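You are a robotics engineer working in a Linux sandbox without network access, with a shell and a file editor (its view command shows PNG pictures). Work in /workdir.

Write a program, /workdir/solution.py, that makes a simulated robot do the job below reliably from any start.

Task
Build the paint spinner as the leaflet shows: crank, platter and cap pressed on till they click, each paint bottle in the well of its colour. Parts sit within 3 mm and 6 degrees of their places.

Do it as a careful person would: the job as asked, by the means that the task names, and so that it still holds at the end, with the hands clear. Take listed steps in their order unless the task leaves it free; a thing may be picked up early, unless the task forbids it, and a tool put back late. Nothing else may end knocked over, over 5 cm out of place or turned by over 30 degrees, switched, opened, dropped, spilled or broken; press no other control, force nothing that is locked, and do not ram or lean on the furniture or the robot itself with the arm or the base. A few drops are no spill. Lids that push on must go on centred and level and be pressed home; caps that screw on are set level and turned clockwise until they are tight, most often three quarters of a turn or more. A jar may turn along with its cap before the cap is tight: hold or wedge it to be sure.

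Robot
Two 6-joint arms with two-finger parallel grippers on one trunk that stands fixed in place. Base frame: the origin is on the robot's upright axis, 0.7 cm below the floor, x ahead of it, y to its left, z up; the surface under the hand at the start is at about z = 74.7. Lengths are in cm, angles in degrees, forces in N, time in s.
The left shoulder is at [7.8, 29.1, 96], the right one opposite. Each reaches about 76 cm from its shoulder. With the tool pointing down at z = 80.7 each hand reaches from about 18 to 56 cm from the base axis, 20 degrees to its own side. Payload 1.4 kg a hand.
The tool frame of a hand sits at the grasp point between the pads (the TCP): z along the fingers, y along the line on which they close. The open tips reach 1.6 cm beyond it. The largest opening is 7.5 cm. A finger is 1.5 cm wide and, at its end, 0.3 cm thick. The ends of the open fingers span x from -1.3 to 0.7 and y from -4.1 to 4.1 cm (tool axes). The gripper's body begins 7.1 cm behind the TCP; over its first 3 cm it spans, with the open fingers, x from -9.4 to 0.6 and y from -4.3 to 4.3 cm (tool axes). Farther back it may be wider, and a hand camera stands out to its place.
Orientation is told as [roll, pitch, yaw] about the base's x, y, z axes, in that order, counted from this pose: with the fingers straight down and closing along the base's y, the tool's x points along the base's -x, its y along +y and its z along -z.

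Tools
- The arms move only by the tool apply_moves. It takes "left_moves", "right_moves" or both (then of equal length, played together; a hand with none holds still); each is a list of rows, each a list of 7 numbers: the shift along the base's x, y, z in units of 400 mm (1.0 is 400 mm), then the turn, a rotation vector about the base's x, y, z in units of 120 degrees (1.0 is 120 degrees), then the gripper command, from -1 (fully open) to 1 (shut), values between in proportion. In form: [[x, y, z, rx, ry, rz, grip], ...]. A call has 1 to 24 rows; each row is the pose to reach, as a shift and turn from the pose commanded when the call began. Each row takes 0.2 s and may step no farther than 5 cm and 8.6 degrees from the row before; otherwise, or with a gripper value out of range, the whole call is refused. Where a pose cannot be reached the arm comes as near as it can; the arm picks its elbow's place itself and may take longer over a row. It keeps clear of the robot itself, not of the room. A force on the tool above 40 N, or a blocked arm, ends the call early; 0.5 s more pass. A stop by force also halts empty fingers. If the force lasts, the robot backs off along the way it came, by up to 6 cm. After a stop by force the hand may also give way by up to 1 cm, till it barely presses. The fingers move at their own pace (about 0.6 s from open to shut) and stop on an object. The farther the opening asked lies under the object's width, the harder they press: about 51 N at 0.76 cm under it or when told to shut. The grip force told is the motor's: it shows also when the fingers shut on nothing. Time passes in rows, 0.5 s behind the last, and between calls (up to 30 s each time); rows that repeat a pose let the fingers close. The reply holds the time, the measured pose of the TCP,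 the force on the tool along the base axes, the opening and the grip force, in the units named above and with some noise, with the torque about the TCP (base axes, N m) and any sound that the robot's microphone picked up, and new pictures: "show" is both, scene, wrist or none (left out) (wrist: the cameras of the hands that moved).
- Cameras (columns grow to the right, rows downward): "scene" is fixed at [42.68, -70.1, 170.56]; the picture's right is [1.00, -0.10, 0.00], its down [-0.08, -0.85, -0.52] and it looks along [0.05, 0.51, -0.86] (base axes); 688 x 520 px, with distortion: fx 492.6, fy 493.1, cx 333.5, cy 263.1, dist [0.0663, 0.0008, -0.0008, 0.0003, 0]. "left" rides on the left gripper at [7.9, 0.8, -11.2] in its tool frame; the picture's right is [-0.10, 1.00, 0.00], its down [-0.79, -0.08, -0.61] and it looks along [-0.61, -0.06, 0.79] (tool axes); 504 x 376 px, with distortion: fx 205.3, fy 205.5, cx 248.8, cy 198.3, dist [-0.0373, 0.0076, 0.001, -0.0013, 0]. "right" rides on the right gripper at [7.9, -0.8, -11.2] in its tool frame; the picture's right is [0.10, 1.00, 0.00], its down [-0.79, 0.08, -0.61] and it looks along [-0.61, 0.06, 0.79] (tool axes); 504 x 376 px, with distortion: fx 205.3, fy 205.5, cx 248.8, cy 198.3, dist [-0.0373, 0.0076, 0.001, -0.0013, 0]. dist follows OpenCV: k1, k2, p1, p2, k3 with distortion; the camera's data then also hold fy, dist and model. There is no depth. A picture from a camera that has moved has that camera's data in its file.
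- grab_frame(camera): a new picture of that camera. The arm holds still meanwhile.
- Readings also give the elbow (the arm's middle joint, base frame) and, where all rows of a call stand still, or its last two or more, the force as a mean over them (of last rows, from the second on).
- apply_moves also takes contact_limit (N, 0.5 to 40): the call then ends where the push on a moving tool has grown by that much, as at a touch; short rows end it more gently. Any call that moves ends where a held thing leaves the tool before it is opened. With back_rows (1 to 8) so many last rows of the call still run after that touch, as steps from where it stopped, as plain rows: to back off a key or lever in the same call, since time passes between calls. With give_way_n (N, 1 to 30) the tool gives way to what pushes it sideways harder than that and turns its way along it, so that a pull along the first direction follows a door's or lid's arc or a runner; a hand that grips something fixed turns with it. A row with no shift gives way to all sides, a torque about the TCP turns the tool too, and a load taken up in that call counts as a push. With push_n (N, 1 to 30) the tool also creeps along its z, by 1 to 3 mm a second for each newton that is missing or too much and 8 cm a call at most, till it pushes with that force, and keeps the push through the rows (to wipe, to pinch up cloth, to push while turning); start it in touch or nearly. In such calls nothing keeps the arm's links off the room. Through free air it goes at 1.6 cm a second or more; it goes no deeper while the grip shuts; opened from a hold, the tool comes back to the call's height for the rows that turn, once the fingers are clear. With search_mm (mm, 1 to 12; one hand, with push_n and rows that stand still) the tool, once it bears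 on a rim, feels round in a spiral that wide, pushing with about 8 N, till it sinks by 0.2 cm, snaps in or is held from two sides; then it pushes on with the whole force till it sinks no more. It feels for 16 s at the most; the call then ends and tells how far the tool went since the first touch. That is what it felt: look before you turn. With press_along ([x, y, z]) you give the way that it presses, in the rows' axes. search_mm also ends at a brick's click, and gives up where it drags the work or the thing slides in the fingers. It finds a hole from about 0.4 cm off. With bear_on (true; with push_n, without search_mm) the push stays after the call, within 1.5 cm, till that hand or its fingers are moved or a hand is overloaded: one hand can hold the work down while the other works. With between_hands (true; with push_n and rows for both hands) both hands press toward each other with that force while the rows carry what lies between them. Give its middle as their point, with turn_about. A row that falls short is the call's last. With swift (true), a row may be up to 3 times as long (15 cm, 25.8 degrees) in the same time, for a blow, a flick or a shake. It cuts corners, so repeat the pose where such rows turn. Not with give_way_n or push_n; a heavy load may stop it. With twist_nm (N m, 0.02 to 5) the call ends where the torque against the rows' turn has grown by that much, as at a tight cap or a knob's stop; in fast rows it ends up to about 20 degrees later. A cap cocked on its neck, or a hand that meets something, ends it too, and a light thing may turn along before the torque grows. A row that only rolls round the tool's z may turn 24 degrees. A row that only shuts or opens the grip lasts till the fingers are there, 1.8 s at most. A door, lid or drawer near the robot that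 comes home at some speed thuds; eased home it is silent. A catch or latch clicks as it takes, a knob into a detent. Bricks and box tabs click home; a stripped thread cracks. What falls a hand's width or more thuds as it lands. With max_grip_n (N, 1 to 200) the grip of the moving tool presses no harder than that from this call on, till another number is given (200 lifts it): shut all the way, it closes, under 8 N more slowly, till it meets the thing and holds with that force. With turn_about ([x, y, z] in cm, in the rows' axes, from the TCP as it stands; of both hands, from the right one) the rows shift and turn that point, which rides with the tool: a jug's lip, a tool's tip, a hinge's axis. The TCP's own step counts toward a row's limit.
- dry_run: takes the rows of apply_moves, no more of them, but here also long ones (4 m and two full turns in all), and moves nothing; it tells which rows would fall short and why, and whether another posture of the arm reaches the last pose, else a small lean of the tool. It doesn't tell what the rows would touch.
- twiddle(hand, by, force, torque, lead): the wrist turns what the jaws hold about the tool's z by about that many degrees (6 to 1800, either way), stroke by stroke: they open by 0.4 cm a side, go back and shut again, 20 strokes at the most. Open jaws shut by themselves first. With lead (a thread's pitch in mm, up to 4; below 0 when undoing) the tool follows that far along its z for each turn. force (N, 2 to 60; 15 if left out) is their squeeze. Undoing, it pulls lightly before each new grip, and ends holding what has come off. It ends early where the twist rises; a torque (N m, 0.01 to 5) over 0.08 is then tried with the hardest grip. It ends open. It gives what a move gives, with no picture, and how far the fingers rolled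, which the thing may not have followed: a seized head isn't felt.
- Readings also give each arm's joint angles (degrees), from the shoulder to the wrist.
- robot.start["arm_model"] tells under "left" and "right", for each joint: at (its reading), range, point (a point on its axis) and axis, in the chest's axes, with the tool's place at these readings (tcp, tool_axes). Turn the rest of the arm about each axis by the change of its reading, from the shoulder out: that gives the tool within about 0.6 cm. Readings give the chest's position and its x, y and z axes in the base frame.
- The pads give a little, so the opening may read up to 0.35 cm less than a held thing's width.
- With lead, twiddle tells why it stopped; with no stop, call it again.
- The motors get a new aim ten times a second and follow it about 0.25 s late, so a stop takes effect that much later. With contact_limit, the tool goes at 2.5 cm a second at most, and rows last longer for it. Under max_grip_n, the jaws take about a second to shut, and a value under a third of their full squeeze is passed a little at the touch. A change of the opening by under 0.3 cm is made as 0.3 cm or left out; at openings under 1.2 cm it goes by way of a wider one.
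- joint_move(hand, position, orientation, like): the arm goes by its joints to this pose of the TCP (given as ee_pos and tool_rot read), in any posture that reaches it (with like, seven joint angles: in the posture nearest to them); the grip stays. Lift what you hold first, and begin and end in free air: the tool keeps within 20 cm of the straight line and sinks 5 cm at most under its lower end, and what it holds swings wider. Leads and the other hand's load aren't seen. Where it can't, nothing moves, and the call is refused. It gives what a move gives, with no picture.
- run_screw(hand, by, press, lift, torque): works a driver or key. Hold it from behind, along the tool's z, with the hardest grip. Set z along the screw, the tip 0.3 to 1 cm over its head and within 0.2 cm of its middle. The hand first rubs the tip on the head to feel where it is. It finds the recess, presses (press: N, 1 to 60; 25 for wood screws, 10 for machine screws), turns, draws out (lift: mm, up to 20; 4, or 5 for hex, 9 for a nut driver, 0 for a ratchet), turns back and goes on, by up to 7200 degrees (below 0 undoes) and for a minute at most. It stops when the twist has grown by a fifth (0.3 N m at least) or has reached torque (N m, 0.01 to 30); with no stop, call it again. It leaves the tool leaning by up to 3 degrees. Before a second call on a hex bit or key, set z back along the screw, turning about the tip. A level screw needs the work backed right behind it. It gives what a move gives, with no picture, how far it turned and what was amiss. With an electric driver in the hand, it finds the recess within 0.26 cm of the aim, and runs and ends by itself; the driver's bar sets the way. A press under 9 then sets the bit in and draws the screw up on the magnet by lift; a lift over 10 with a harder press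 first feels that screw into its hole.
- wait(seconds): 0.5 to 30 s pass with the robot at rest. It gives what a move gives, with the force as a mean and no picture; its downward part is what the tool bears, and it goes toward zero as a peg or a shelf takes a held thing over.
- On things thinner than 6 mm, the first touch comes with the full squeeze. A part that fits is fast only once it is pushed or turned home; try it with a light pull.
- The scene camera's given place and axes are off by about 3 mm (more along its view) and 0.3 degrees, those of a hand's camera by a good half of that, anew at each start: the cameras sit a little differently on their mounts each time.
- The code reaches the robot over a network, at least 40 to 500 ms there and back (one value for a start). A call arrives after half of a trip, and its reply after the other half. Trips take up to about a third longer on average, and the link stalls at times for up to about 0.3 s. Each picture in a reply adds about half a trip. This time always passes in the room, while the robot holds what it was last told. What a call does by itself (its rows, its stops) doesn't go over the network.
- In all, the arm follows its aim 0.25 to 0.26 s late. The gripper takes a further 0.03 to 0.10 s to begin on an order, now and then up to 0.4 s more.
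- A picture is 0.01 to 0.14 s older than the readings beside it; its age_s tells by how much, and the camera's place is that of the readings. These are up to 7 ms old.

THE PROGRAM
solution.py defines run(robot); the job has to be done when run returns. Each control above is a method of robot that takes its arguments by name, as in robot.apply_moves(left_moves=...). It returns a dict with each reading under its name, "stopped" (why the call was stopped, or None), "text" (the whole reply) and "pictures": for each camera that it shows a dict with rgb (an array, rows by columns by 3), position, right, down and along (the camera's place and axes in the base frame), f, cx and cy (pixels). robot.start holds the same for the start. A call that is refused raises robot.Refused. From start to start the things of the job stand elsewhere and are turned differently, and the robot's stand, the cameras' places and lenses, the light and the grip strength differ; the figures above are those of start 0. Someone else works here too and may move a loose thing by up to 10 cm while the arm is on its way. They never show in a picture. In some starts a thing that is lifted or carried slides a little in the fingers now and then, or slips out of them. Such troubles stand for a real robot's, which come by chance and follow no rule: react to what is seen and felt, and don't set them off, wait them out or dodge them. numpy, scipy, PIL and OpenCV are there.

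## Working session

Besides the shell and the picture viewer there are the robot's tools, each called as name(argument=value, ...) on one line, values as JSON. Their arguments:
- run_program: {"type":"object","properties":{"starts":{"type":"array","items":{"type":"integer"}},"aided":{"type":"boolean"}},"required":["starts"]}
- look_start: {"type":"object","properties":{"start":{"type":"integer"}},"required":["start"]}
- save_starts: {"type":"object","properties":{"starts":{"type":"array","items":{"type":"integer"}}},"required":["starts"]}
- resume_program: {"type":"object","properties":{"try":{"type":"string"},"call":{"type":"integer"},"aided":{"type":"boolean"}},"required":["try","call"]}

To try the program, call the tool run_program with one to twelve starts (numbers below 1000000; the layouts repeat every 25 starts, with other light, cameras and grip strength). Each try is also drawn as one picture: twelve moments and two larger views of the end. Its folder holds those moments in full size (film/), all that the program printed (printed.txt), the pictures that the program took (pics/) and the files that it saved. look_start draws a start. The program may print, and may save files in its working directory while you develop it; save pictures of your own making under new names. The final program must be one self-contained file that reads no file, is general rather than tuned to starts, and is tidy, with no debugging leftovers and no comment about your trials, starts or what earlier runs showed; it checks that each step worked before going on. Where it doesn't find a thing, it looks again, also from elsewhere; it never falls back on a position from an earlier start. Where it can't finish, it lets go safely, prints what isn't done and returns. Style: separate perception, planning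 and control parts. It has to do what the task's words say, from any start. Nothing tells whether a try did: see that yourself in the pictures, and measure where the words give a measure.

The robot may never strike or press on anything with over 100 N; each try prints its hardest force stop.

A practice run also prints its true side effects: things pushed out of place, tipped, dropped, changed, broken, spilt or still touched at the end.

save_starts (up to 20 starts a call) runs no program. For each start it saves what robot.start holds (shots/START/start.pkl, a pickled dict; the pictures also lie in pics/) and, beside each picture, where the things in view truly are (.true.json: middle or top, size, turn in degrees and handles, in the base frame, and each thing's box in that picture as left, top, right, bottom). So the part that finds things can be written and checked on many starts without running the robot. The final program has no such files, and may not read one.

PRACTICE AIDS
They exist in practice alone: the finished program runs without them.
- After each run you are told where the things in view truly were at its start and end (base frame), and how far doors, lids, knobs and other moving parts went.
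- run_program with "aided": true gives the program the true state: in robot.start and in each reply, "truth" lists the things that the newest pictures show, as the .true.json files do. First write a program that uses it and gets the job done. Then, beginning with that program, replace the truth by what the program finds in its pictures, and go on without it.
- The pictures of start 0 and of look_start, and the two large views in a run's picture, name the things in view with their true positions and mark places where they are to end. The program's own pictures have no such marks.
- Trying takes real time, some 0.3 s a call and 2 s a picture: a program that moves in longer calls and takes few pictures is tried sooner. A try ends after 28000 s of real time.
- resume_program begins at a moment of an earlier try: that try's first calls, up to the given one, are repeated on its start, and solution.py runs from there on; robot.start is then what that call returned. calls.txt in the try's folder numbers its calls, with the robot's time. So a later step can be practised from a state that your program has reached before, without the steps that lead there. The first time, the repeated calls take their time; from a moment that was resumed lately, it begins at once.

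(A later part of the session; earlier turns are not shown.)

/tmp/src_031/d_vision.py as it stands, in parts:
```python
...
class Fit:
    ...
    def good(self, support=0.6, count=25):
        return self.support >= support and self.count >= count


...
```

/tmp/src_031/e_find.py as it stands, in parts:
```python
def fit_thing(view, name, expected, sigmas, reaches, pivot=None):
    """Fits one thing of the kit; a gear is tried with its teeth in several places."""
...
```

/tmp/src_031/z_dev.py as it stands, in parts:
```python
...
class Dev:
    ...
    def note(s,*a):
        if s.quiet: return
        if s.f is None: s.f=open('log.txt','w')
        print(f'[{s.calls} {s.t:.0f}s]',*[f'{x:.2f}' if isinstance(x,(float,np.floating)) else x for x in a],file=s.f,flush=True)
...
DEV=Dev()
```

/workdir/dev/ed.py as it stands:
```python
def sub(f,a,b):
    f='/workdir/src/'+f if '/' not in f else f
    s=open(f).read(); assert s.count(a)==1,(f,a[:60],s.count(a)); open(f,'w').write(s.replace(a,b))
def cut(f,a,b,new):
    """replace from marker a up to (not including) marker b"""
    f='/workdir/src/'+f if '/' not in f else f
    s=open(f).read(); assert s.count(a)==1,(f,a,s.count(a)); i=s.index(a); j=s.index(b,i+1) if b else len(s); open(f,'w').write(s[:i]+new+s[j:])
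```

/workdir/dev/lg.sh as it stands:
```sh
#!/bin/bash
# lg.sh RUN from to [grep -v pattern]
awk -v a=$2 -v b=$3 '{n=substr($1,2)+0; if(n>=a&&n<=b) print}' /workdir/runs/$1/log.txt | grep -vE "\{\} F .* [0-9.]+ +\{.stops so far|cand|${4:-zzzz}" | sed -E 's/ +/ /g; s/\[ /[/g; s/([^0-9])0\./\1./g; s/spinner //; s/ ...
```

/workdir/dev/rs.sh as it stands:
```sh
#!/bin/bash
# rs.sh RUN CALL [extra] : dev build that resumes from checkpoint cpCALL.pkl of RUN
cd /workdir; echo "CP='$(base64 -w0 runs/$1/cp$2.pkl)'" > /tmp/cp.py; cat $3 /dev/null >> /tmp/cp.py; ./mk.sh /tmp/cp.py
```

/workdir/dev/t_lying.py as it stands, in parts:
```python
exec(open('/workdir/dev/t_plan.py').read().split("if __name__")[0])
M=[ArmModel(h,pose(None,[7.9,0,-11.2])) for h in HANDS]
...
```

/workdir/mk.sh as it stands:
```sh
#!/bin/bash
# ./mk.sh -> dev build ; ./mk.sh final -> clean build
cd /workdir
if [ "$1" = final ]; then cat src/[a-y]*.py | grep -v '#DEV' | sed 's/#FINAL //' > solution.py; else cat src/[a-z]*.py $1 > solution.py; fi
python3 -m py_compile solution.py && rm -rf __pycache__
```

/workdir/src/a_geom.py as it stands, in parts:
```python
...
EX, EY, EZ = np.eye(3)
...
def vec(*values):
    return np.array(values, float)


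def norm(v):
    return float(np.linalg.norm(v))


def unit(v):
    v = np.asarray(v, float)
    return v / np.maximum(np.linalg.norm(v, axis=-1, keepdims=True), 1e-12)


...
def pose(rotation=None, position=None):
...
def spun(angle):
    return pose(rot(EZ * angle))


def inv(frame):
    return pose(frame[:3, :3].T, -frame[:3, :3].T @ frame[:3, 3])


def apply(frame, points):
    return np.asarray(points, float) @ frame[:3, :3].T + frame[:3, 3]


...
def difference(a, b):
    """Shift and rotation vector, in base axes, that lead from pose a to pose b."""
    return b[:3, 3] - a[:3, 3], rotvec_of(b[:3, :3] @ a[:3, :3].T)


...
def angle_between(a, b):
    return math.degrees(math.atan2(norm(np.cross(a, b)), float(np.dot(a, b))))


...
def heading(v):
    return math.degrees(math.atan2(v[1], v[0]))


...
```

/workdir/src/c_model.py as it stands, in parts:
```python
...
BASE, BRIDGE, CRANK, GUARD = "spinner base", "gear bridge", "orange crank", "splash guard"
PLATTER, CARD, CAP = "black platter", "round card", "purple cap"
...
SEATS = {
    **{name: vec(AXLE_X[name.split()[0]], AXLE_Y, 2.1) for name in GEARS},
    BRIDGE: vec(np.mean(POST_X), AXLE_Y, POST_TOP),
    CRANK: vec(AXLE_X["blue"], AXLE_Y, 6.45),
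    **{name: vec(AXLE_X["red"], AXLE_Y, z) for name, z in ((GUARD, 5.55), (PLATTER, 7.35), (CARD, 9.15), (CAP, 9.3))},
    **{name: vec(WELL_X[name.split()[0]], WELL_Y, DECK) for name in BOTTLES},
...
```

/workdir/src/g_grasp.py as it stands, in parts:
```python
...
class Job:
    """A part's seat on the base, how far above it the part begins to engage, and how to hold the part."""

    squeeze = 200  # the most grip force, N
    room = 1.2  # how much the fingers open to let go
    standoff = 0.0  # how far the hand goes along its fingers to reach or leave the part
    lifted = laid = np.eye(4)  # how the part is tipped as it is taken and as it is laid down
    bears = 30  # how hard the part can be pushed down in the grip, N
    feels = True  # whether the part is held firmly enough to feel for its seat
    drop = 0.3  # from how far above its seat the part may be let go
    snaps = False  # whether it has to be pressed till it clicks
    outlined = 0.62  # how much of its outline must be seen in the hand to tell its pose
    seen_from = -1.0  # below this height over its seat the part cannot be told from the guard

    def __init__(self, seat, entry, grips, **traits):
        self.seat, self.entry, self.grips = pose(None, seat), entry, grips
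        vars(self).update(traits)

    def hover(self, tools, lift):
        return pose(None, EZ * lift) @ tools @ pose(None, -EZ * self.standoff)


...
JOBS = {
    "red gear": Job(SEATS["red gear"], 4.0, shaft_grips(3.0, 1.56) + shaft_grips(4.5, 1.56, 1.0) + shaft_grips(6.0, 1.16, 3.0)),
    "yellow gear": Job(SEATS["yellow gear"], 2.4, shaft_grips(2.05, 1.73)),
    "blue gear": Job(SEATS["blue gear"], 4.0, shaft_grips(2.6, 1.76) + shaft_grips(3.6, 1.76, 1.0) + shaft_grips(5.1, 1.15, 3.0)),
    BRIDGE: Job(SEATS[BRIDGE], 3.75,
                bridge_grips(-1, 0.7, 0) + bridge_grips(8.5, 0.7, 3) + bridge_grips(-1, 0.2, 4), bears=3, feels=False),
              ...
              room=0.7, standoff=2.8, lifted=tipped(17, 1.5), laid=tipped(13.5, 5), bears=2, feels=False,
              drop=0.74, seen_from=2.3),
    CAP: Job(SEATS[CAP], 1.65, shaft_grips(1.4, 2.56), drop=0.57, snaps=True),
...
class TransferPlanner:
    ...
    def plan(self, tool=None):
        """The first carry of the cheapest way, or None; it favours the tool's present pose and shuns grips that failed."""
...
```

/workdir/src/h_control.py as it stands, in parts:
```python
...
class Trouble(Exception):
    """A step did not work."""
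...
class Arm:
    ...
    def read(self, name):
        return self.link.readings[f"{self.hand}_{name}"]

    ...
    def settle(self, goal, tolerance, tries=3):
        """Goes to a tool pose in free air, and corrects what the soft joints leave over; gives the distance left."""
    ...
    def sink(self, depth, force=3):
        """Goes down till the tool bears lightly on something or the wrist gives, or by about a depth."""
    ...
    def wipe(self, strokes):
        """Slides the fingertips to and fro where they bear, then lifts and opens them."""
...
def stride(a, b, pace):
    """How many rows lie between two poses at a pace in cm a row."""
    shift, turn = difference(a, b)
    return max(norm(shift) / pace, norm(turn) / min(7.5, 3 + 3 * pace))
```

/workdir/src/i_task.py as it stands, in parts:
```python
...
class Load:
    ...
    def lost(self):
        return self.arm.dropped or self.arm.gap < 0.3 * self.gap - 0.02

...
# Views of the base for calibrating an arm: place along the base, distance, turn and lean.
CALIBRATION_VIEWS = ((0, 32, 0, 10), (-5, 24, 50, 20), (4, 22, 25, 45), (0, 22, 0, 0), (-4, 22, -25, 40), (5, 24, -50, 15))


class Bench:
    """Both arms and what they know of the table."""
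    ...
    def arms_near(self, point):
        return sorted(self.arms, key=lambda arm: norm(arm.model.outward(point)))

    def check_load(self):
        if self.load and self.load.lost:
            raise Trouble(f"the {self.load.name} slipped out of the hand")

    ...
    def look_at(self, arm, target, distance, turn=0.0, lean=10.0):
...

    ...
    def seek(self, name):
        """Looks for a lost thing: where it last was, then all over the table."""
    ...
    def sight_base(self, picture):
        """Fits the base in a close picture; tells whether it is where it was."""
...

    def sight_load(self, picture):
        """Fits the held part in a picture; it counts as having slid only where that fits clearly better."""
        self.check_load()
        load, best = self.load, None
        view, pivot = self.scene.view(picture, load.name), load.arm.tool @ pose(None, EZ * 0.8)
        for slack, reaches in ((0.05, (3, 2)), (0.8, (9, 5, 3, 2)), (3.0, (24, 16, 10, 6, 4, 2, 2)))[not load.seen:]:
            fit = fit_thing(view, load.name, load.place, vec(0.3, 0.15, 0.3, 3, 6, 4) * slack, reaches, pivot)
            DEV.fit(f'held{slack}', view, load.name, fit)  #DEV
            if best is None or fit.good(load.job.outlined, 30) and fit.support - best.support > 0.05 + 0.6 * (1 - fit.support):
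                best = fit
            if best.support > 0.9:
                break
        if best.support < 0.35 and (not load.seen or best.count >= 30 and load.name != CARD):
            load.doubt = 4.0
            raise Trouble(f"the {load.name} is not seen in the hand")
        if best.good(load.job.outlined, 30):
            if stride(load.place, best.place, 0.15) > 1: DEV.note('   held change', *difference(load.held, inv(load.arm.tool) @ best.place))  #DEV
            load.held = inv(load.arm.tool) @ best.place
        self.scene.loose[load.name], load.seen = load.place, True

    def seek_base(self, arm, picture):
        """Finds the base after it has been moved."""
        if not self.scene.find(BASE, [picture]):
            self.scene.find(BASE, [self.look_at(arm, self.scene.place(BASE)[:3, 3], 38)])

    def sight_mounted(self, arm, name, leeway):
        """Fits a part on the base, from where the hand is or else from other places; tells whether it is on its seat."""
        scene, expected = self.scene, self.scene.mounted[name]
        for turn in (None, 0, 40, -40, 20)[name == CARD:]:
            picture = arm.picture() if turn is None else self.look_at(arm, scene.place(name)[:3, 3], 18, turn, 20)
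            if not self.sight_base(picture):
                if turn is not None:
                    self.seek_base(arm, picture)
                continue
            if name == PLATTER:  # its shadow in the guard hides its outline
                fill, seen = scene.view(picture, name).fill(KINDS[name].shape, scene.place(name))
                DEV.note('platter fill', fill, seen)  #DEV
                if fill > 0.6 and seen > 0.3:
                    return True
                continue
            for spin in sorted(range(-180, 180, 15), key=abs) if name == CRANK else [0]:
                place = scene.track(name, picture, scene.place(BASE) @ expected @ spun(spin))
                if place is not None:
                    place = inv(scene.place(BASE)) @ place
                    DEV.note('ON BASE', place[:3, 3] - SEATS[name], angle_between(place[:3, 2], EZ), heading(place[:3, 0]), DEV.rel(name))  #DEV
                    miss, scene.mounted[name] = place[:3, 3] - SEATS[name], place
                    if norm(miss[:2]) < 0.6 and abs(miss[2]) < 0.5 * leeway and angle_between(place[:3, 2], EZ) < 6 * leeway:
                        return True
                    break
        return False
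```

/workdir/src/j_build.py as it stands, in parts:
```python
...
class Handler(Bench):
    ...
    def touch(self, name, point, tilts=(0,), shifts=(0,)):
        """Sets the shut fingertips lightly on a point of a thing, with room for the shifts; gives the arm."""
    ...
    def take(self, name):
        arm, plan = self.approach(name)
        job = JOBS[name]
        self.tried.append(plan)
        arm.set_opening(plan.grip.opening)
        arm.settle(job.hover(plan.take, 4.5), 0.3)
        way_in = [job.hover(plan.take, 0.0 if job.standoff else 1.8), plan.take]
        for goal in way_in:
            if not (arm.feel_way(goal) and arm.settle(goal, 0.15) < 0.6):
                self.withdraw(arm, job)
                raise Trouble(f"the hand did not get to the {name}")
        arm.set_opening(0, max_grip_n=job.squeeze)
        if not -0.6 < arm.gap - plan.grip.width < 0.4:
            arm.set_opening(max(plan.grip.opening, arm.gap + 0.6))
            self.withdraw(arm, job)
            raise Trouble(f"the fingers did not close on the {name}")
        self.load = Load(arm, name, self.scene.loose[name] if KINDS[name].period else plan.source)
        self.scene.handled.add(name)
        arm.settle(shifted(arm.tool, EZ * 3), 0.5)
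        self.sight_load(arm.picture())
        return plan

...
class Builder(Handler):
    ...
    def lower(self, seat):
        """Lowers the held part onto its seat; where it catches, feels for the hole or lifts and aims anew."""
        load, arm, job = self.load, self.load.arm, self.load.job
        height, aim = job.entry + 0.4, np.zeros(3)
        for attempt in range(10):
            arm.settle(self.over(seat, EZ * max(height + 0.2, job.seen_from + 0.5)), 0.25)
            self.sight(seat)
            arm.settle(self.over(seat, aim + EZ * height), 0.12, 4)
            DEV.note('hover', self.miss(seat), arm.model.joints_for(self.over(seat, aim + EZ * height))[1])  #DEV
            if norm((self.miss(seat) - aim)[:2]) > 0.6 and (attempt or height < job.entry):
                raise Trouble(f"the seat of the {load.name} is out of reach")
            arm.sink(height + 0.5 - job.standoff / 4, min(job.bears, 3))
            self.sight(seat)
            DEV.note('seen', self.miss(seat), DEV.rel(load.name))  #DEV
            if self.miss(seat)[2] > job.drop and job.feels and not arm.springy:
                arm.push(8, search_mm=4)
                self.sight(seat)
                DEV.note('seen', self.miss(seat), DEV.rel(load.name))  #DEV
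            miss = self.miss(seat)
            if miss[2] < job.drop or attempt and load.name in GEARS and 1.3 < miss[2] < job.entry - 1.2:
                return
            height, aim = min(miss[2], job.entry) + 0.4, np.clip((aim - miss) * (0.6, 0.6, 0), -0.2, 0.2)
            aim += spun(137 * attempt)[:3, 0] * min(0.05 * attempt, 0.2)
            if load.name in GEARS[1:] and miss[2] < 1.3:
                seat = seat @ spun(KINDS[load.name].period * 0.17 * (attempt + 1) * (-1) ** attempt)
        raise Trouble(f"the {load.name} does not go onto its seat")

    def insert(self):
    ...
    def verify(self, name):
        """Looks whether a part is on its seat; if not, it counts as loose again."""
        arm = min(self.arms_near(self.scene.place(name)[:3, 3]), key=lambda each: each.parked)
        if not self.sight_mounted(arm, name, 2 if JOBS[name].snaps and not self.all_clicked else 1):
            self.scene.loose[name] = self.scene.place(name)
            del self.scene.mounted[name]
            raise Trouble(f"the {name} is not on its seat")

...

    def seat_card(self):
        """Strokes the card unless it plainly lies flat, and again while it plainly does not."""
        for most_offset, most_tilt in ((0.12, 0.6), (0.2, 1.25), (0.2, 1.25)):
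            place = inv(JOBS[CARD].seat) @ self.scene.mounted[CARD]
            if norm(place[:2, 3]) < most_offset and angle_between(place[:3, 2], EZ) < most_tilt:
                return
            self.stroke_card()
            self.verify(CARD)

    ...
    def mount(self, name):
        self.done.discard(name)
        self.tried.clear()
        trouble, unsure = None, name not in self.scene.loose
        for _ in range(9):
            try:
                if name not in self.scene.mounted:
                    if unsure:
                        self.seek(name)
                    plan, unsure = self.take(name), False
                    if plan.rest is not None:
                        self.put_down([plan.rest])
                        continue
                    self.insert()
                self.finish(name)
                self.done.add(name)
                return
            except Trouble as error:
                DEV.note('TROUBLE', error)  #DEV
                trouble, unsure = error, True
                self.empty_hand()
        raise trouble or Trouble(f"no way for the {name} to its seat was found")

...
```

```bash
cd /workdir && cat > /tmp/e.py <<'EOF'
import sys; sys.path.insert(0,'/workdir/dev')
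from ed import *
sub('g_grasp.py',"""    outlined = 0.62  #""","""    spread = 0.07  # how far apart the tries to find its seat lie
    edge_on = False  # whether the hand's camera sees only its edge, which tells nothing of its pose
    outlined = 0.62  #""")
sub('g_grasp.py',"drop=0.74, seen_from=2.3)","drop=0.74, spread=0.32, edge_on=True)")
sub('i_task.py',"self.arm.gap < 0.3 * self.gap - 0.02","self.arm.gap < 0.3 * self.gap")
cut('i_task.py',"    def sight_load(self","    def seek_base(",'''    def sight_load(self, picture):
        """Checks that the part is still held, and how."""
        self.check_load()
        if not self.load.job.edge_on:
            self._fit_load(picture)
        self.scene.loose[self.load.name], self.load.seen = self.load.place, True

    def _fit_load(self, picture):
        """Fits the held part in a picture; it counts as having slid only where that fits clearly better."""
        load, best = self.load, None
        view, pivot = self.scene.view(picture, load.name), load.arm.tool @ pose(None, EZ * 0.8)
        for slack, reaches in ((0.05, (3, 2)), (0.8, (9, 5, 3, 2)), (3.0, (24, 16, 10, 6, 4, 2, 2)))[not load.seen:]:
            fit = fit_thing(view, load.name, load.place, vec(0.3, 0.15, 0.3, 3, 6, 4) * slack, reaches, pivot)
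            DEV.fit(f'held{slack}', view, load.name, fit)  #DEV
            if best is None or fit.good(load.job.outlined, 30) and fit.support - best.support > 0.05 + 0.6 * (1 - fit.support):
                best = fit
            if best.support > 0.9:
                break
        if best.support < 0.35 and (not load.seen or best.count >= 30):
            load.doubt = 4.0
            raise Trouble(f"the {load.name} is not seen in the hand")
        if best.good(load.job.outlined, 30):
            if stride(load.place, best.place, 0.15) > 1: DEV.note('   held change', *difference(load.held, inv(load.arm.tool) @ best.place))  #DEV
            load.held = inv(load.arm.tool) @ best.place

''')
sub('i_task.py',"""    def sight_mounted(self, arm, name, leeway):
        \"\"\"Fits a part on the base, from where the hand is or else from other places; tells whether it is on its seat.\"\"\"
        scene, expected = self.scene, self.scene.mounted[name]
        for turn in (None, 0, 40, -40, 20)[name == CARD:]:
            picture = arm.picture() if turn is None else self.look_at(arm, scene.place(name)[:3, 3], 18, turn, 20)
            if not self.sight_base(picture):
                if turn is not None:
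""","""    def sight_mounted(self, name, leeway):
        \"\"\"Fits a part on the base, from where the hand is or else from other places; tells whether it is on its seat.\"\"\"
        scene, expected = self.scene, self.scene.mounted[name]
        for way in (None, *CHECK_VIEWS)[JOBS[name].edge_on:]:
            target = scene.place(name)[:3, 3]
            arm = min(self.arms_near(target), key=lambda each: each.parked and way is None)
            picture = self.look_at(arm, target, *way) if way else arm.picture()
            if not self.sight_base(picture):
                if way:
""")
sub('i_task.py',"""(5, 24, -50, 15))
""","""(5, 24, -50, 15))
# Views for checking a mounted part: distance, turn and lean.
CHECK_VIEWS = ((18, 0, 20), (20, 40, 20), (20, -40, 20), (26, 20, 10))
""")
sub('j_build.py',"""        arm = min(self.arms_near(self.scene.place(name)[:3, 3]), key=lambda each: each.parked)
        if not self.sight_mounted(arm, name,""","""        if not self.sight_mounted(name,""")
sub('j_build.py',"if not -0.6 < arm.gap - plan.grip.width < 0.4:","if not max(plan.grip.width - 0.6, 0.015) < arm.gap < plan.grip.width + 0.4:")
sub('j_build.py',"for attempt in range(10):\n            arm.settle(self.over","for attempt in range(14):\n            arm.settle(self.over")
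sub('j_build.py',"* min(0.05 * attempt, 0.2)","* job.spread * math.sqrt(attempt)")
sub('j_build.py',"    def seat_card(self):",'''    def centre_card(self):
        """A card found within the guard counts as laid; if it is perched on the platter's pin, it is slid over it."""
        scene, place = self.scene, self.scene.place(CARD)
        way = apply(scene.place(BASE), SEATS[CARD]) - place[:3, 3]
        if norm(way) < 3.5:
            scene.mounted[CARD] = inv(scene.place(BASE)) @ scene.loose.pop(CARD)
            if angle_between(place[:3, 2], EZ) > 6:
                low_side = apply(place @ spun(heading(place[2, :2])), (-3.0, 0, 0.15))
                self.touch(CARD, low_side, shifts=np.outer((0, 1), way * (1, 1, 0))).wipe([way * (1.6, 1.6, 0)])
                scene.mounted[CARD] = JOBS[CARD].seat

    def seat_card(self):''')
sub('j_build.py',"""                if name not in self.scene.mounted:
                    if unsure:
                        self.seek(name)
""","""                if unsure and name not in self.scene.mounted:
                    self.seek(name)
                    if name == CARD:
                        self.centre_card()
                if name not in self.scene.mounted:
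""")
EOF
python3 /tmp/e.py; cat > /tmp/x.py <<'EOF'
_r=Dev.resume
def r2(s,b):
    ok=_r(s,b)
    del b.scene.loose[CARD]; b.scene.mounted[CARD]=JOBS[CARD].seat; b.scene.handled.add(CARD)
    for a in b.arms: a.command=a.reading; a.parked=a.hand=='left'; a.opening=a.gap
    return ok
Dev.resume=r2
STOP='blue paint bottle'
EOF
dev/rs.sh 035_start50 322 /tmp/x.py
```

```text
(no output)
```

resume_program(try="035_start50", call=370)

```text
start 50: the program ran to its end; ended at 1034 s after 202 calls; force stops 0; side effects: none; picture: runs/036_start50/film.png
truly, at the start (base frame, cm): spinner base middle [52.5, 5.3, 77.0], turned -89.0 degrees; red gear middle [77.7, -26.5, 77.3], turned -136.0 degrees; yellow gear middle [42.7, -51.5, 75.3], turned 65.0 degrees; blue gear middle [74.0, -40.8, 76.9], turned 41.0 degrees; gear bridge middle [48.7, -24.8, 76.9], turned -84.0 degrees; splash guard middle [45.7, 44.9, 77.1], turned -84.0 degrees; round card middle [35.0, 31.0, 77.1], turned -84.0 degrees; red paint bottle middle [42.3, -23.7, 79.0], turned -173.0 degrees; yellow paint bottle middle [59.8, -27.0, 79.0], turned 23.0 degrees; blue paint bottle middle [36.4, 4.9, 78.2], turned 145.0 degrees; orange crank middle [34.3, -27.0, 75.3], turned 83.0 degrees; black platter middle [50.8, 30.5, 76.6], turned 77.0 degrees; purple cap middle [32.0, 15.5, 75.3], turned 120.0 degrees; bowl board middle [40.2, 38.4, 76.0], turned -84.0 degrees; gear board middle [49.2, -24.8, 75.1], turned -84.0 degrees
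truly, at the end (base frame, cm): spinner base middle [52.6, 5.3, 77.0], turned -89.0 degrees; yellow gear middle [55.0, 6.8, 77.4], turned -97.0 degrees; blue gear middle [55.2, -0.1, 79.0], turned -125.0 degrees; gear bridge middle [55.1, 4.6, 79.9], turned -88.0 degrees; splash guard middle [54.9, 11.4, 81.9], turned -128.0 degrees; round card middle [55.6, 10.9, 84.9], turned -159.0 degrees; red paint bottle middle [42.3, -23.7, 79.0], turned -173.0 degrees; yellow paint bottle middle [59.8, -27.0, 79.0], turned 23.0 degrees; blue paint bottle middle [36.4, 4.9, 78.2], turned 145.0 degrees; orange crank middle [55.3, -1.4, 82.8], turned -87.0 degrees; black platter middle [54.9, 11.4, 83.3], turned 55.0 degrees; purple cap middle [32.0, 15.5, 75.3], turned 120.0 degrees; bowl board middle [40.2, 38.4, 76.0], turned -84.0 degrees
Stopped: the round card is not on its seat.
Not done: round card, purple cap, blue paint bottle, yellow paint bottle, red paint bottle.
```

```bash
cd /workdir && dev/lg.sh 036_start50 0 390 "zzz" 170 | head -48
```

```text
[324] ===== round card
[328] fit#129 base base .92 267 at [52.72 4.93 77.9 ] tilt .2
[328] fit#130 lost round card .00 64 at [55.16 10.99 83.93] tilt .2
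[330] fit#131 base base .92 118 at [52.45 4.71 77.72] tilt .1
[330] fit#132 lost round card .00 40 at [54.88 10.74 83.79] tilt .1
[332] fit#133 base base .94 211 at [52.56 4.97 77.64] tilt .2
[332] fit#134 lost round card .16 73 at [56.17 10.03 84.2 ] tilt 10.9
[334] fit#135 base base .94 261 at [52.38 4.79 77.61] tilt .1
[334] fit#136 track round card 1.00 73 at [55.71 10.37 85.21] tilt 20.0
[334] ON BASE [.43 .84 1.55] 19.84 -19.30 
[334] TROUBLE the round card is not on its seat
[336] fit#137 track round card 1.00 75 at [55.63 10.52 85.33] tilt 20.6
[336] touch round card left 25.00 (array([-22.08, 55.41, 51.86, 45.87, .81, -.38]), np.float64(16.026319872590623))
[339] fit#138 base base .86 138 at [52.66 5.05 77.79] tilt .2
[341] . l 3 [. . .] {'max_grip_n': 200} F [-6.0, 2.3, -1.4] gap .00 35.90 
[343] . l 4 [. . .] {'push_n': 2} F [4.0, -2.0, 1.1] gap .00 35.70 
[344] . l 4 [. . .] {'push_n': 2} F [.4, -1.0, 1.4] gap .00 35.80 
[345] . l 4 [. . .] {'push_n': 2} F [6.2, -2.4, 2.7] gap .00 35.90 
[346] . l 4 [. . .] {'push_n': 2} F [6.3, -3.0, 2.2] gap .00 34.90 
[347] . l 14 [-1.22 .44 .01] {'push_n': 2} F [.7, -1.1, 4.2] gap .00 35.20 
[347] wipe [-1.22 .45 -. ] [-.75 .2 .15] [-1.43 -3.52 .1 ]
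[352] fit#139 base base .92 266 at [52.46 4.77 77.72] tilt .2
[352] fit#140 lost round card .00 62 at [54.95 10.8 83.76] tilt .2
[354] fit#141 base base .93 119 at [52.41 4.73 77.67] tilt .1
[354] fit#142 lost round card .03 67 at [55.71 11.09 84.02] tilt 4.4
[356] fit#143 base base .91 212 at [52.73 4.94 77.83] tilt .2
[356] fit#144 lost round card .10 70 at [56.37 9.87 84.17] tilt 10.2
[358] fit#145 base base .93 250 at [52.43 4.75 77.62] tilt .1
[358] fit#146 track round card .99 72 at [55.72 10.32 85.13] tilt 20.3
[358] ON BASE [.45 .79 1.45] 20.15 -12.52 
[358] TROUBLE the round card is not on its seat
[360] fit#147 track round card 1.00 74 at [55.65 10.47 85.42] tilt 20.4
[360] touch round card left 30.00 (array([-22.26, 49. , 64.84, 34.3 , 1.06, -.31]), np.float64(26.332658716695207))
[362] fit#148 base base .85 100 at [52.59 5.01 77.65] tilt .3
[364] . l 3 [. . .] {'max_grip_n': 200} F [4.2, -2.8, .3] gap .00 34.80 
[368] . l 4 [. . .] {'push_n': 2} F [-1.4, .5, 1.4] gap .00 34.70 
[369] . l 4 [. . .] {'push_n': 2} F [.6, -.2, 2.7] gap .00 34.80 
[370] . l 4 [. . .] {'push_n': 2} F [2.3, -1.1, 2.4] gap .00 35.20 
[371] . l 14 [-1.17 .46 .01] {'push_n': 2} F [4.6, -2.3, 3.3] gap .00 34.80 
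[371] wipe [-1.17 .46 -. ] [-.25 .09 -.03] [-1.58 -4. .06]
[376] fit#149 base base .91 265 at [52.43 4.79 77.63] tilt .3
[376] fit#150 lost round card .00 63 at [54.94 10.81 83.67] tilt .3
[378] fit#151 base base .94 120 at [52.33 4.74 77.6 ] tilt .1
[378] fit#152 lost round card .00 62 at [54.79 10.77 83.66] tilt .1
[380] fit#153 base base .95 207 at [52.56 5.01 77.61] tilt .3
[380] fit#154 lost round card .27 74 at [56.08 10.09 84.48] tilt 18.8
[382] fit#155 base base .93 261 at [52.41 4.76 77.65] tilt .0
[382] fit#156 track round card .97 71 at [55.66 10.34 85.2 ] tilt 20.6
```

```bash
cd /workdir && cat > /tmp/e.py <<'EOF'
import sys; sys.path.insert(0,'/workdir/dev')
from ed import *
sub('j_build.py',"""                self.touch(CARD, low_side, shifts=np.outer((0, 1), way * (1, 1, 0))).wipe([way * (1.6, 1.6, 0)])
""","""                inward = unit(way * (1, 1, 0))
                self.touch(CARD, low_side, shifts=np.outer((0, 1.5), inward)).wipe([inward * (norm(way[:2]) + 1.8)])
""")
EOF
python3 /tmp/e.py; dev/rs.sh 035_start50 322 /tmp/x.py
```

```text
(no output)
```

resume_program(try="035_start50", call=370)

```text
start 50: the program ran to its end; ended at 1142 s after 250 calls; force stops 0; side effects: none; picture: runs/037_start50/film.png
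truly, at the start (base frame, cm): spinner base middle [52.5, 5.3, 77.0], turned -89.0 degrees; red gear middle [77.7, -26.5, 77.3], turned -136.0 degrees; yellow gear middle [42.7, -51.5, 75.3], turned 65.0 degrees; blue gear middle [74.0, -40.8, 76.9], turned 41.0 degrees; gear bridge middle [48.7, -24.8, 76.9], turned -84.0 degrees; splash guard middle [45.7, 44.9, 77.1], turned -84.0 degrees; round card middle [35.0, 31.0, 77.1], turned -84.0 degrees; red paint bottle middle [42.3, -23.7, 79.0], turned -173.0 degrees; yellow paint bottle middle [59.8, -27.0, 79.0], turned 23.0 degrees; blue paint bottle middle [36.4, 4.9, 78.2], turned 145.0 degrees; orange crank middle [34.3, -27.0, 75.3], turned 83.0 degrees; black platter middle [50.8, 30.5, 76.6], turned 77.0 degrees; purple cap middle [32.0, 15.5, 75.3], turned 120.0 degrees; bowl board middle [40.2, 38.4, 76.0], turned -84.0 degrees; gear board middle [49.2, -24.8, 75.1], turned -84.0 degrees
truly, at the end (base frame, cm): spinner base middle [52.6, 5.3, 77.0], turned -89.0 degrees; yellow gear middle [55.0, 6.8, 77.4], turned -97.0 degrees; blue gear middle [55.2, -0.1, 79.0], turned -125.0 degrees; gear bridge middle [55.1, 4.6, 79.9], turned -88.0 degrees; splash guard middle [54.9, 11.4, 81.9], turned -128.0 degrees; round card middle [55.7, 11.0, 84.9], turned -155.0 degrees; red paint bottle middle [42.3, -23.7, 79.0], turned -173.0 degrees; yellow paint bottle middle [59.8, -27.0, 79.0], turned 23.0 degrees; blue paint bottle middle [36.4, 4.9, 78.2], turned 145.0 degrees; orange crank middle [55.3, -1.4, 82.8], turned -87.0 degrees; black platter middle [54.9, 11.4, 83.3], turned 58.0 degrees; purple cap middle [32.0, 15.5, 75.3], turned 120.0 degrees; bowl board middle [40.2, 38.4, 76.0], turned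 -84.0 degrees
Stopped: the round card is not on its seat.
Not done: round card, purple cap, blue paint bottle, yellow paint bottle, red paint bottle.
```

```bash
cd /workdir && dev/lg.sh 037_start50 336 440 "base base|lost round" 150 | head -44
```

```text
[336] fit#137 track round card 1.00 74 at [55.71 10.48 85.53] tilt 20.0
[336] touch round card left 30.00 (array([-22.17, 49.14, 64.29, 34.71, 1.02, -.39]), np.float64(25.910807921141636))
[339] fit#138 base base .88 103 at [52.61 5.11 77.74] tilt .2
[341] . l 3 [. . .] {'max_grip_n': 200} F [-4.0, 1.9, .1] gap .00 36.10 
[345] . l 4 [. . .] {'push_n': 2} F [-2.3, 1.9, .5] gap .00 35.70 
[346] . l 4 [. . .] {'push_n': 2} F [.8, -.8, 2.9] gap .00 35.50 
[347] . l 4 [. . .] {'push_n': 2} F [.1, .1, 2.3] gap .00 35.50 
[348] . l 24 [-2.43 .75 .02] {'push_n': 2} F [4.4, -2.1, 4.2] gap .00 35.30 
[348] wipe [-2.54 .79 -. ] [-1.08 .2 .21] [-1.77 -4.68 -.19]
[353] fit#139 base base .91 260 at [52.5 4.88 77.7 ] tilt .2
[353] fit#140 track round card .90 72 at [55.71 10.47 85.32] tilt 20.7
[353] ON BASE [.44 .68 1.6 ] 20.58 -6.09 
[355] fit#141 base base .93 115 at [52.45 4.73 77.74] tilt .1
[357] fit#143 base base .93 197 at [52.61 5.01 77.64] tilt .1
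[359] fit#145 base base .91 185 at [52.38 4.79 77.54] tilt .2
[359] TROUBLE the round card is not on its seat
[361] fit#147 track round card 1.00 75 at [55.71 10.45 85.35] tilt 20.1
[361] touch round card left 30.00 (array([-22.13, 49.27, 64.47, 34.4 , 1. , -.42]), np.float64(26.043321929371544))
[363] fit#148 base base .86 105 at [52.57 5.08 77.64] tilt .4
[365] . l 3 [. . .] {'max_grip_n': 200} F [2.6, -.8, .7] gap .00 34.90 
[368] . l 4 [. . .] {'push_n': 2} F [-.1, .5, .8] gap .00 34.40 
[369] . l 4 [. . .] {'push_n': 2} F [-.3, .8, 1.5] gap .00 35.50 
[370] . l 4 [. . .] {'push_n': 2} F [1.2, -.1, 2.9] gap .00 35.00 
[371] . l 4 [. . .] {'push_n': 2} F [1.6, -1.9, 3.8] gap .00 35.10 
[372] . l 24 [-2.37 1.01 .02] {'push_n': 2} F [6.0, -2.6, 4.3] gap .00 34.60 
[372] wipe [-2.48 1.06 -. ] [-1.18 .49 .32] [-1.86 -4.86 .02]
[377] fit#149 base base .92 260 at [52.42 4.78 77.62] tilt .3
[379] fit#151 base base .96 126 at [52.51 4.7 77.74] tilt .1
[381] fit#153 base base .91 212 at [52.61 4.99 77.63] tilt .2
[383] fit#155 base base .92 270 at [52.4 4.72 77.68] tilt .1
[383] fit#156 track round card .99 72 at [55.65 10.36 85.26] tilt 20.7
[383] ON BASE [.39 .77 1.53] 20.70 -8.47 
[383] TROUBLE the round card is not on its seat
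[385] fit#157 track round card 1.00 75 at [55.66 10.52 85.28] tilt 20.3
[385] touch round card left 25.00 (array([-22.04, 55.52, 51.73, 45.89, .79, -.42]), np.float64(15.916723881759198))
[387] fit#158 base base .89 125 at [52.61 5.04 77.79] tilt .2
[389] . l 3 [. . .] {'max_grip_n': 200} F [2.3, -.5, .8] gap .00 37.30 
[391] . l 4 [. . .] {'push_n': 2} F [5.7, -1.7, .2] gap .00 37.40 
[392] . l 4 [. . .] {'push_n': 2} F [-.4, -.4, .5] gap .00 38.00 
[393] . l 4 [. . .] {'push_n': 2} F [-3.3, 1.7, 2.0] gap .00 37.10 
[394] . l 4 [. . .] {'push_n': 2} F [-2.6, .3, 2.2] gap .00 37.00 
[395] . l 24 [-2.47 .67 .02] {'push_n': 2} F [6.1, -2.2, 5.4] gap .00 36.90 
[395] wipe [-2.51 .69 -. ] [-1.6 .36 .47] [-1.92 -4.4 -.25]
[400] fit#159 base base .91 260 at [52.43 4.75 77.62] tilt .2
```

```bash
cd /workdir && cat > /tmp/e.py <<'EOF'
import sys; sys.path.insert(0,'/workdir/dev')
from ed import *
cut('j_build.py',"    def centre_card(self):","    def seat_card(",'''    def centre_card(self):
        """A card found within the guard counts as laid; if it is perched on the platter's pin, it is tipped and slid over it."""
        scene, place = self.scene, self.scene.place(CARD)
        way = apply(scene.place(BASE), SEATS[CARD]) - place[:3, 3]
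        if norm(way) < 3.5:
            scene.mounted[CARD] = inv(scene.place(BASE)) @ scene.loose.pop(CARD)
            if angle_between(place[:3, 2], EZ) > 6:
                across = unit(way * (1, 1, 0))
                high_side = apply(place @ spun(heading(across @ place[:3, :3])), (3.3, 0, 0.15))
                arm = self.touch(CARD, high_side, shifts=np.outer((0, 1), across - EZ * 2.5))
                arm.sink(2.5, 2)
                arm.wipe([across * 2.0])
                scene.mounted[CARD] = JOBS[CARD].seat

''')
EOF
python3 /tmp/e.py; dev/rs.sh 035_start50 322 /tmp/x.py
```

```text
(no output)
```

resume_program(try="035_start50", call=370)

```text
start 50: the program ran to its end; ended at 1239 s after 293 calls; force stops 0; side effects: none; picture: runs/038_start50/film.png
truly, at the start (base frame, cm): spinner base middle [52.5, 5.3, 77.0], turned -89.0 degrees; red gear middle [77.7, -26.5, 77.3], turned -136.0 degrees; yellow gear middle [42.7, -51.5, 75.3], turned 65.0 degrees; blue gear middle [74.0, -40.8, 76.9], turned 41.0 degrees; gear bridge middle [48.7, -24.8, 76.9], turned -84.0 degrees; splash guard middle [45.7, 44.9, 77.1], turned -84.0 degrees; round card middle [35.0, 31.0, 77.1], turned -84.0 degrees; red paint bottle middle [42.3, -23.7, 79.0], turned -173.0 degrees; yellow paint bottle middle [59.8, -27.0, 79.0], turned 23.0 degrees; blue paint bottle middle [36.4, 4.9, 78.2], turned 145.0 degrees; orange crank middle [34.3, -27.0, 75.3], turned 83.0 degrees; black platter middle [50.8, 30.5, 76.6], turned 77.0 degrees; purple cap middle [32.0, 15.5, 75.3], turned 120.0 degrees; bowl board middle [40.2, 38.4, 76.0], turned -84.0 degrees; gear board middle [49.2, -24.8, 75.1], turned -84.0 degrees
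truly, at the end (base frame, cm): spinner base middle [52.6, 5.3, 77.0], turned -89.0 degrees; yellow gear middle [55.1, 6.8, 77.4], turned -103.0 degrees; blue gear middle [55.2, -0.1, 79.0], turned -121.0 degrees; gear bridge middle [55.1, 4.6, 79.9], turned -89.0 degrees; splash guard middle [55.0, 11.3, 81.9], turned -128.0 degrees; round card middle [54.9, 11.4, 83.2], turned -152.0 degrees; red paint bottle middle [42.3, -23.7, 79.0], turned -173.0 degrees; yellow paint bottle middle [59.8, -27.0, 79.0], turned 23.0 degrees; blue paint bottle middle [36.4, 4.9, 78.2], turned 145.0 degrees; orange crank middle [55.4, -1.4, 82.8], turned -83.0 degrees; black platter middle [54.9, 11.4, 83.3], turned 69.0 degrees; purple cap middle [54.9, 11.4, 84.7], turned 173.0 degrees; bowl board middle [40.2, 38.4, 76.0], turned -84.0 degrees
Stopped: dev stop.
Not done: blue paint bottle, yellow paint bottle, red paint bottle.
```

```bash
cd /workdir && dev/lg.sh 038_start50 336 440 "base base|lost round" 150 | head -44
```

```text
[336] fit#137 track round card 1.00 75 at [55.7 10.46 85.2 ] tilt 20.2
[336] touch round card left 15.00 (array([-21.58, 50.65, 54.27, 58.21, .34, -.74]), np.float64(18.176229366303186))
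[339] fit#138 base base .93 305 at [52.5 4.96 77.65] tilt .2
[341] . l 3 [. . .] {'max_grip_n': 200} F [-4.9, 2.3, -.7] gap .00 36.10 
[343] . l 4 [. . .] {'push_n': 2} F [4.9, -2.1, .3] gap .00 36.00 
[344] . l 4 [. . .] {'push_n': 2} F [7.1, -1.8, .0] gap .00 35.10 
[345] . l 4 [. . .] {'push_n': 2} F [-.7, .0, -1.4] gap .00 35.20 
[346] . l 4 [. . .] {'push_n': 2} F [3.6, -2.0, -.1] gap .00 35.40 
[347] . l 4 [. . .] {'push_n': 2} F [-3.3, .6, -1.1] gap .00 36.00 
[348] . l 8 [. . .] {'push_n': 2} F [-2.4, .8, 2.6] gap .00 35.80 
[349] . l 7 [. . .] {'push_n': 2} F [3.2, -2.0, 5.1] gap .00 35.50 
[350] . l 20 [-1.85 .72 .01] {'push_n': 2} F [5.1, -1.9, .5] gap .00 35.50 
[350] wipe [-1.86 .73 -. ] [-1.81 .67 -1.18] [.04 .09 -. ]
[354] fit#139 base base .92 262 at [52.42 4.76 77.7 ] tilt .2
[354] fit#140 track round card 1.00 70 at [55.16 10.6 84.01] tilt 2.3
[354] ON BASE [.19 .23 .28] 2.17 -1.45 
[354] touch round card left 20.00 (array([-17.68, 47.8 , 65.89, 44.45, -.86, -4.44]), np.float64(27.195313195665396))
[356] fit#141 base base .95 254 at [52.48 4.97 77.69] tilt .1
[357] . l 3 [. . .] {'max_grip_n': 200} F [-2.3, 1.5, -1.1] gap .00 34.70 
[361] . l 4 [. . .] {'push_n': 2} F [1.3, -.7, 1.2] gap .00 34.90 
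[362] . l 4 [. . .] {'push_n': 2} F [1.3, -.9, 2.2] gap .00 34.00 
[363] . l 4 [. . .] {'push_n': 2} F [3.0, -.8, 4.3] gap .00 34.40 
[364] . l 18 [. 1.73 -. ] {'push_n': 2} F [3.3, -2.1, 4.1] gap .00 34.70 
[364] wipe [-.01 1.7 -. ] [.21 .88 -.01] [-1.77 -.79 .1 ]
[365] . l 24 [-. -2.66 -.01] {'push_n': 2} F [-6.0, 4.0, 3.0] gap .00 34.60 
[365] wipe [.02 -3.4 .01] [.27 -.28 .02] [1.28 -1.3 -.17]
[366] . l 11 [.01 .92 -.02] {'push_n': 2} F [-1.4, 1.1, 3.5] gap .00 34.60 
[366] wipe [-.01 .9 -. ] [.34 -.01 .01] [.67 -1.04 -.01]
[370] fit#142 base base .93 266 at [52.43 4.83 77.64] tilt .3
[370] fit#143 track round card 1.00 74 at [55.17 10.8 83.95] tilt 2.1
[370] ON BASE [.06 .25 .27] 1.82 -1.10 
[370] touch round card left 20.00 (array([-25.43, 50.08, 61.88, 46.25, 1.79, 2.84]), np.float64(24.113164089879568))
[372] fit#144 base base .94 326 at [52.66 4.95 77.74] tilt .2
[373] . l 3 [. . .] {'max_grip_n': 200} F [3.5, -1.7, -.1] gap .00 37.30 
[377] . l 4 [. . .] {'push_n': 2} F [1.3, -.8, 1.3] gap .00 36.80 
[378] . l 4 [. . .] {'push_n': 2} F [1.6, -1.7, 2.4] gap .00 37.40 
[379] . l 4 [. . .] {'push_n': 2} F [.6, -.7, 3.0] gap .00 37.30 
[380] . l 18 [-.85 -1.51 . ] {'push_n': 2} F [1.9, .8, 2.2] gap .00 37.70 
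[380] wipe [-.84 -1.48 . ] [-.4 -.94 -.05] [1.18 -1.15 -.14]
[381] . l 24 [1.31 2.32 -.02] {'push_n': 2} F [-4.1, .4, 2.4] gap .00 36.80 
[381] wipe [1.67 2.96 -.01] [.34 .19 -. ] [-1.94 -.3 .26]
[382] . l 11 [-.45 -.81 -.01] {'push_n': 2} F [-4.9, 2.1, 2.6] gap .00 36.80 
[382] wipe [-.44 -.78 . ] [.21 -.18 -.07] [-1.24 -.57 -.05]
[387] fit#145 base base .90 248 at [52.48 4.75 77.66] tilt .1
```

```bash
cd /workdir && dev/lg.sh 038_start50 387 700 "base base|lost round|push_n': 2|max_grip|fit#|touch|plan" 130 | head -44; cat > /tmp/c.py <<'EOF'
import re,glob,numpy as np
for f in sorted(glob.glob('runs/0[23]*/log.txt')):
    if int(f[5:8]) not in (28,29,31,35): continue
    o=[]
    for sec in open(f).read().split('=====')[1:]:
        name=sec.split('\n')[0].strip()
        if 'card' in name:
          for l in sec.split('\n'):
            m=re.search(r'ON BASE \[(.*?)\] (\S+)',l)
            if m: o.append(f"{np.linalg.norm(np.fromstring(m[1],sep=' ')[:2]):.2f}/{float(m[2]):.1f}"+(('T'+l.split('tilt ')[1][0]) if 'tilt ' in l else ''))
        if 'cap' in name: o.append(f"+{sec.count('touch round card')}")
    print(f[5:-8].replace('_start',':'),' '.join(o[:-1])[:100],end=' || ')
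EOF
python3 /tmp/c.py 2>/dev/null
```

```text
[387] ON BASE [.08 .25 .27] 2.03 -1.30 
[396] wipe [1.46 .86 -. ] [1.11 .5 -.11] [-1.42 .89 -.07]
[397] wipe [-2.93 -1.73 .01] [.48 -.26 .01] [-.67 -2.83 -.6 ]
[398] wipe [.78 .46 -. ] [.62 -.09 -.14] [-.15 -2.07 -.22]
[403] ON BASE [.19 .1 .27] 1.81 -1.76 
[403] ===== purple cap
[405] attitude 1 at [31.88 15.03 75.67] tilt .6
[412] held change [-.15 -. .06] [.66 -.64 .18]
[418] hover [.01 -.04 2.06] 13.11
[419] . l 4 [. . .] {'push_n': 3} F [6.9, -3.0, .2] gap 2.38 51.30 
[420] . l 7 [. . .] {'push_n': 3} F [4.8, -2.1, 1.7] gap 2.38 50.90 
[421] . l 4 [. . .] {'push_n': 3} F [-3.9, 1.2, .5] gap 2.38 50.70 
[422] seen [.03 .05 .23] 
[423] . l 12 [. . .] {'push_n': 30} F [-4.3, 1.8, 28.1] gap 2.38 50.80 
[424] . l 6 [. . .] {'push_n': 1} F [-2.6, -.1, 4.7] gap 2.38 50.90 
[427] ON BASE [.03 .06 .2 ] 5.71 79.32 
[437] . l 14 [. . .] {'push_n': 30} F [-7.1, 1.8, 28.8] gap .00 37.70 {'heard': 'snap'}
[438] . l 6 [. . .] {'push_n': 1} F [-6.4, 2.5, 4.5] gap .00 37.40 
[439] . l 6 [.01 -. 4. ] {} F [-3.5, .6, -1.5] gap .00 37.50 {'heard': 'pop'}
[448] wipe [-1.7 -.02 . ] [-.96 -.21 -.05] [-.63 -2.1 .24]
[449] wipe [3.4 .04 -.01] [2.61 -.95 .03] [-1.62 -1.22 -.3 ]
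[450] wipe [-.9 -.01 . ] [2.41 -1.36 .12] [-.96 -2.17 -.03]
[452] TROUBLE the purple cap does not click
[453] ON BASE [-.03 .08 .13] 1.92 79.01 
[464] . l 14 [. . .] {'push_n': 30} F [-6.2, 2.8, 29.0] gap .00 39.60 {'heard': 'snap'}
[465] . l 6 [. . .] {'push_n': 1} F [-7.1, 2.6, 3.8] gap .00 39.60 
[466] . l 6 [.01 -. 4. ] {} F [-3.4, 1.5, -.3] gap .00 38.70 {'heard': 'pop'}
[472] TROUBLE the round card is not where it was
[477] ON BASE [.03 .06 .15] 3.36 81.64 
[488] . l 14 [. . .] {'push_n': 30} F [-4.1, 2.0, 28.8] gap .00 39.20 {'heard': 'snap'}
[489] . l 6 [. . .] {'push_n': 1} F [-1.4, .3, 6.4] gap .00 39.30 
[490] . l 6 [. . .] {'push_n': 1} F [-5.9, 2.2, 2.5] gap .00 39.30 
[491] . l 6 [.01 -. 4. ] {} F [-5.2, 1.8, -1.3] gap .00 39.50 {'heard': 'pop'}
[502] wipe [-.87 1.46 . ] [-.26 .78 -.06] [-1.63 -2.12 -.94]
[503] wipe [1.73 -2.92 -. ] [2.41 -1.81 .03] [.18 -3.38 -.17]
[504] wipe [-.46 .77 . ] [2.56 -1.35 .07] [-.92 -2.52 -.35]
[507] TROUBLE the purple cap does not click
[508] ON BASE [.14 -.01 .14] 2.24 81.80 
[517] . l 14 [. . .] {'push_n': 30} F [-5.5, 2.0, 29.7] gap .00 38.20 {'heard': 'snap'}
[518] . l 6 [. . .] {'push_n': 1} F [-5.8, 2.2, 3.4] gap .00 37.70 
[519] . l 6 [.01 -. 4. ] {} F [-5.9, 1.9, -1.4] gap .00 38.10 {'heard': 'pop'}
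[531] wipe [.01 -1.7 -. ] [.48 -1.37 -.06] [1.33 -2.11 -.27]
[532] wipe [-.03 3.4 .01] [.77 2.36 .01] [1.53 -2.39 .33]
[533] wipe [.01 -.9 -. ] [1.19 1.88 .04] [1.52 -2.39 -.07]
028:10 0.40/1.3T1 0.37/1.1T1 0.08/1.0T0 || 028:11 0.13/0.9T0 0.07/1.1T0 +0 || 028:12 0.12/2.0T1 0.04/1.9T1 0.10/2.0T1 0.13/0.7T0 +0 || 028:16 0.44/1.0T1 0.15/0.6T0 +0 || 028:17 0.11/2.8T1 0.23/2.9T1 0.29/2.8T1 0.25/2.8T1 +1 || 028:18  || 028:3 0.36/0.9T1 0.16/1.1T1 +0 || 028:32 0.33/0.7T1 0.18/1.0T1 +1 || 029:10 0.28/0.7T1 0.21/1.6T1 0.11/0.7T0 +0 || 029:14 0.26/2.1T1 0.17/2.1T1 0.31/2.1T1 0.13/0.9T0 +0 || 029:18 0.42/1.1T1 0.14/0.9T0 +0 || 029:19 0.35/1.3T1 0.10/0.9T0 +0 || 029:2 0.44/0.7T1 0.11/1.0T0 +0 || 029:21 0.44/1.0T1 0.10/1.2T1 +0 || 029:22 0.45/0.6T1 0.10/1.1T0 +0 || 029:23  || 029:24 0.17/0.9T1 0.09/0.6T0 +0 || 029:5 0.34/0.8T1 0.33/1.4T1 0.14/1.2T0 0.13/0.7T0 +0 || 031:14 0.35/1.3T1 0.36/1.9T1 0.07/1.3T0 0.12/1.1T0 +0 || 031:19 0.13/1.4T1 0.08/0.3T0 +0 || 031:20 0.02/2.2T1 0.09/0.8T0 +0 || 031:21 0.36/0.9T1 0.40/1.4T1 0.18/2.4T1 0.11/2.3T1 +2 || 031:23 0.36/1.1T1 0.30/1.4T1 0.13/0.5T0 +0 || 031:36 0.36/1.0T1 0.11/0.3T1 +0 || 031:8 0.38/1.2T1 0.09/1.0T0 +0 || 031:9 0.16/1.4T1 0.12/1.1T0 || 035:50  || 035:51 0.17/2.4 0.19/2.1 0.14/2.4 0.10/0.9 +0 || 035:52 0.43/1.1 0.37/1.9 0.06/1.3 0.11/1.3 +0 || 035:53  || 035:54 0.38/1.1 0.08/0.8 +0 || 035:55 0.06/2.2 0.07/1.2 0.07/1.0 +0 || 035:56 0.35/0.9 0.26/0.8 0.06/1.0 +0 || 035:57  || 035:58 0.11/2.3 0.22/1.9 0.10/2.2 0.14/0.5 +0 || 035:59 0.08/2.4 0.08/0.9 +0 || 
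```

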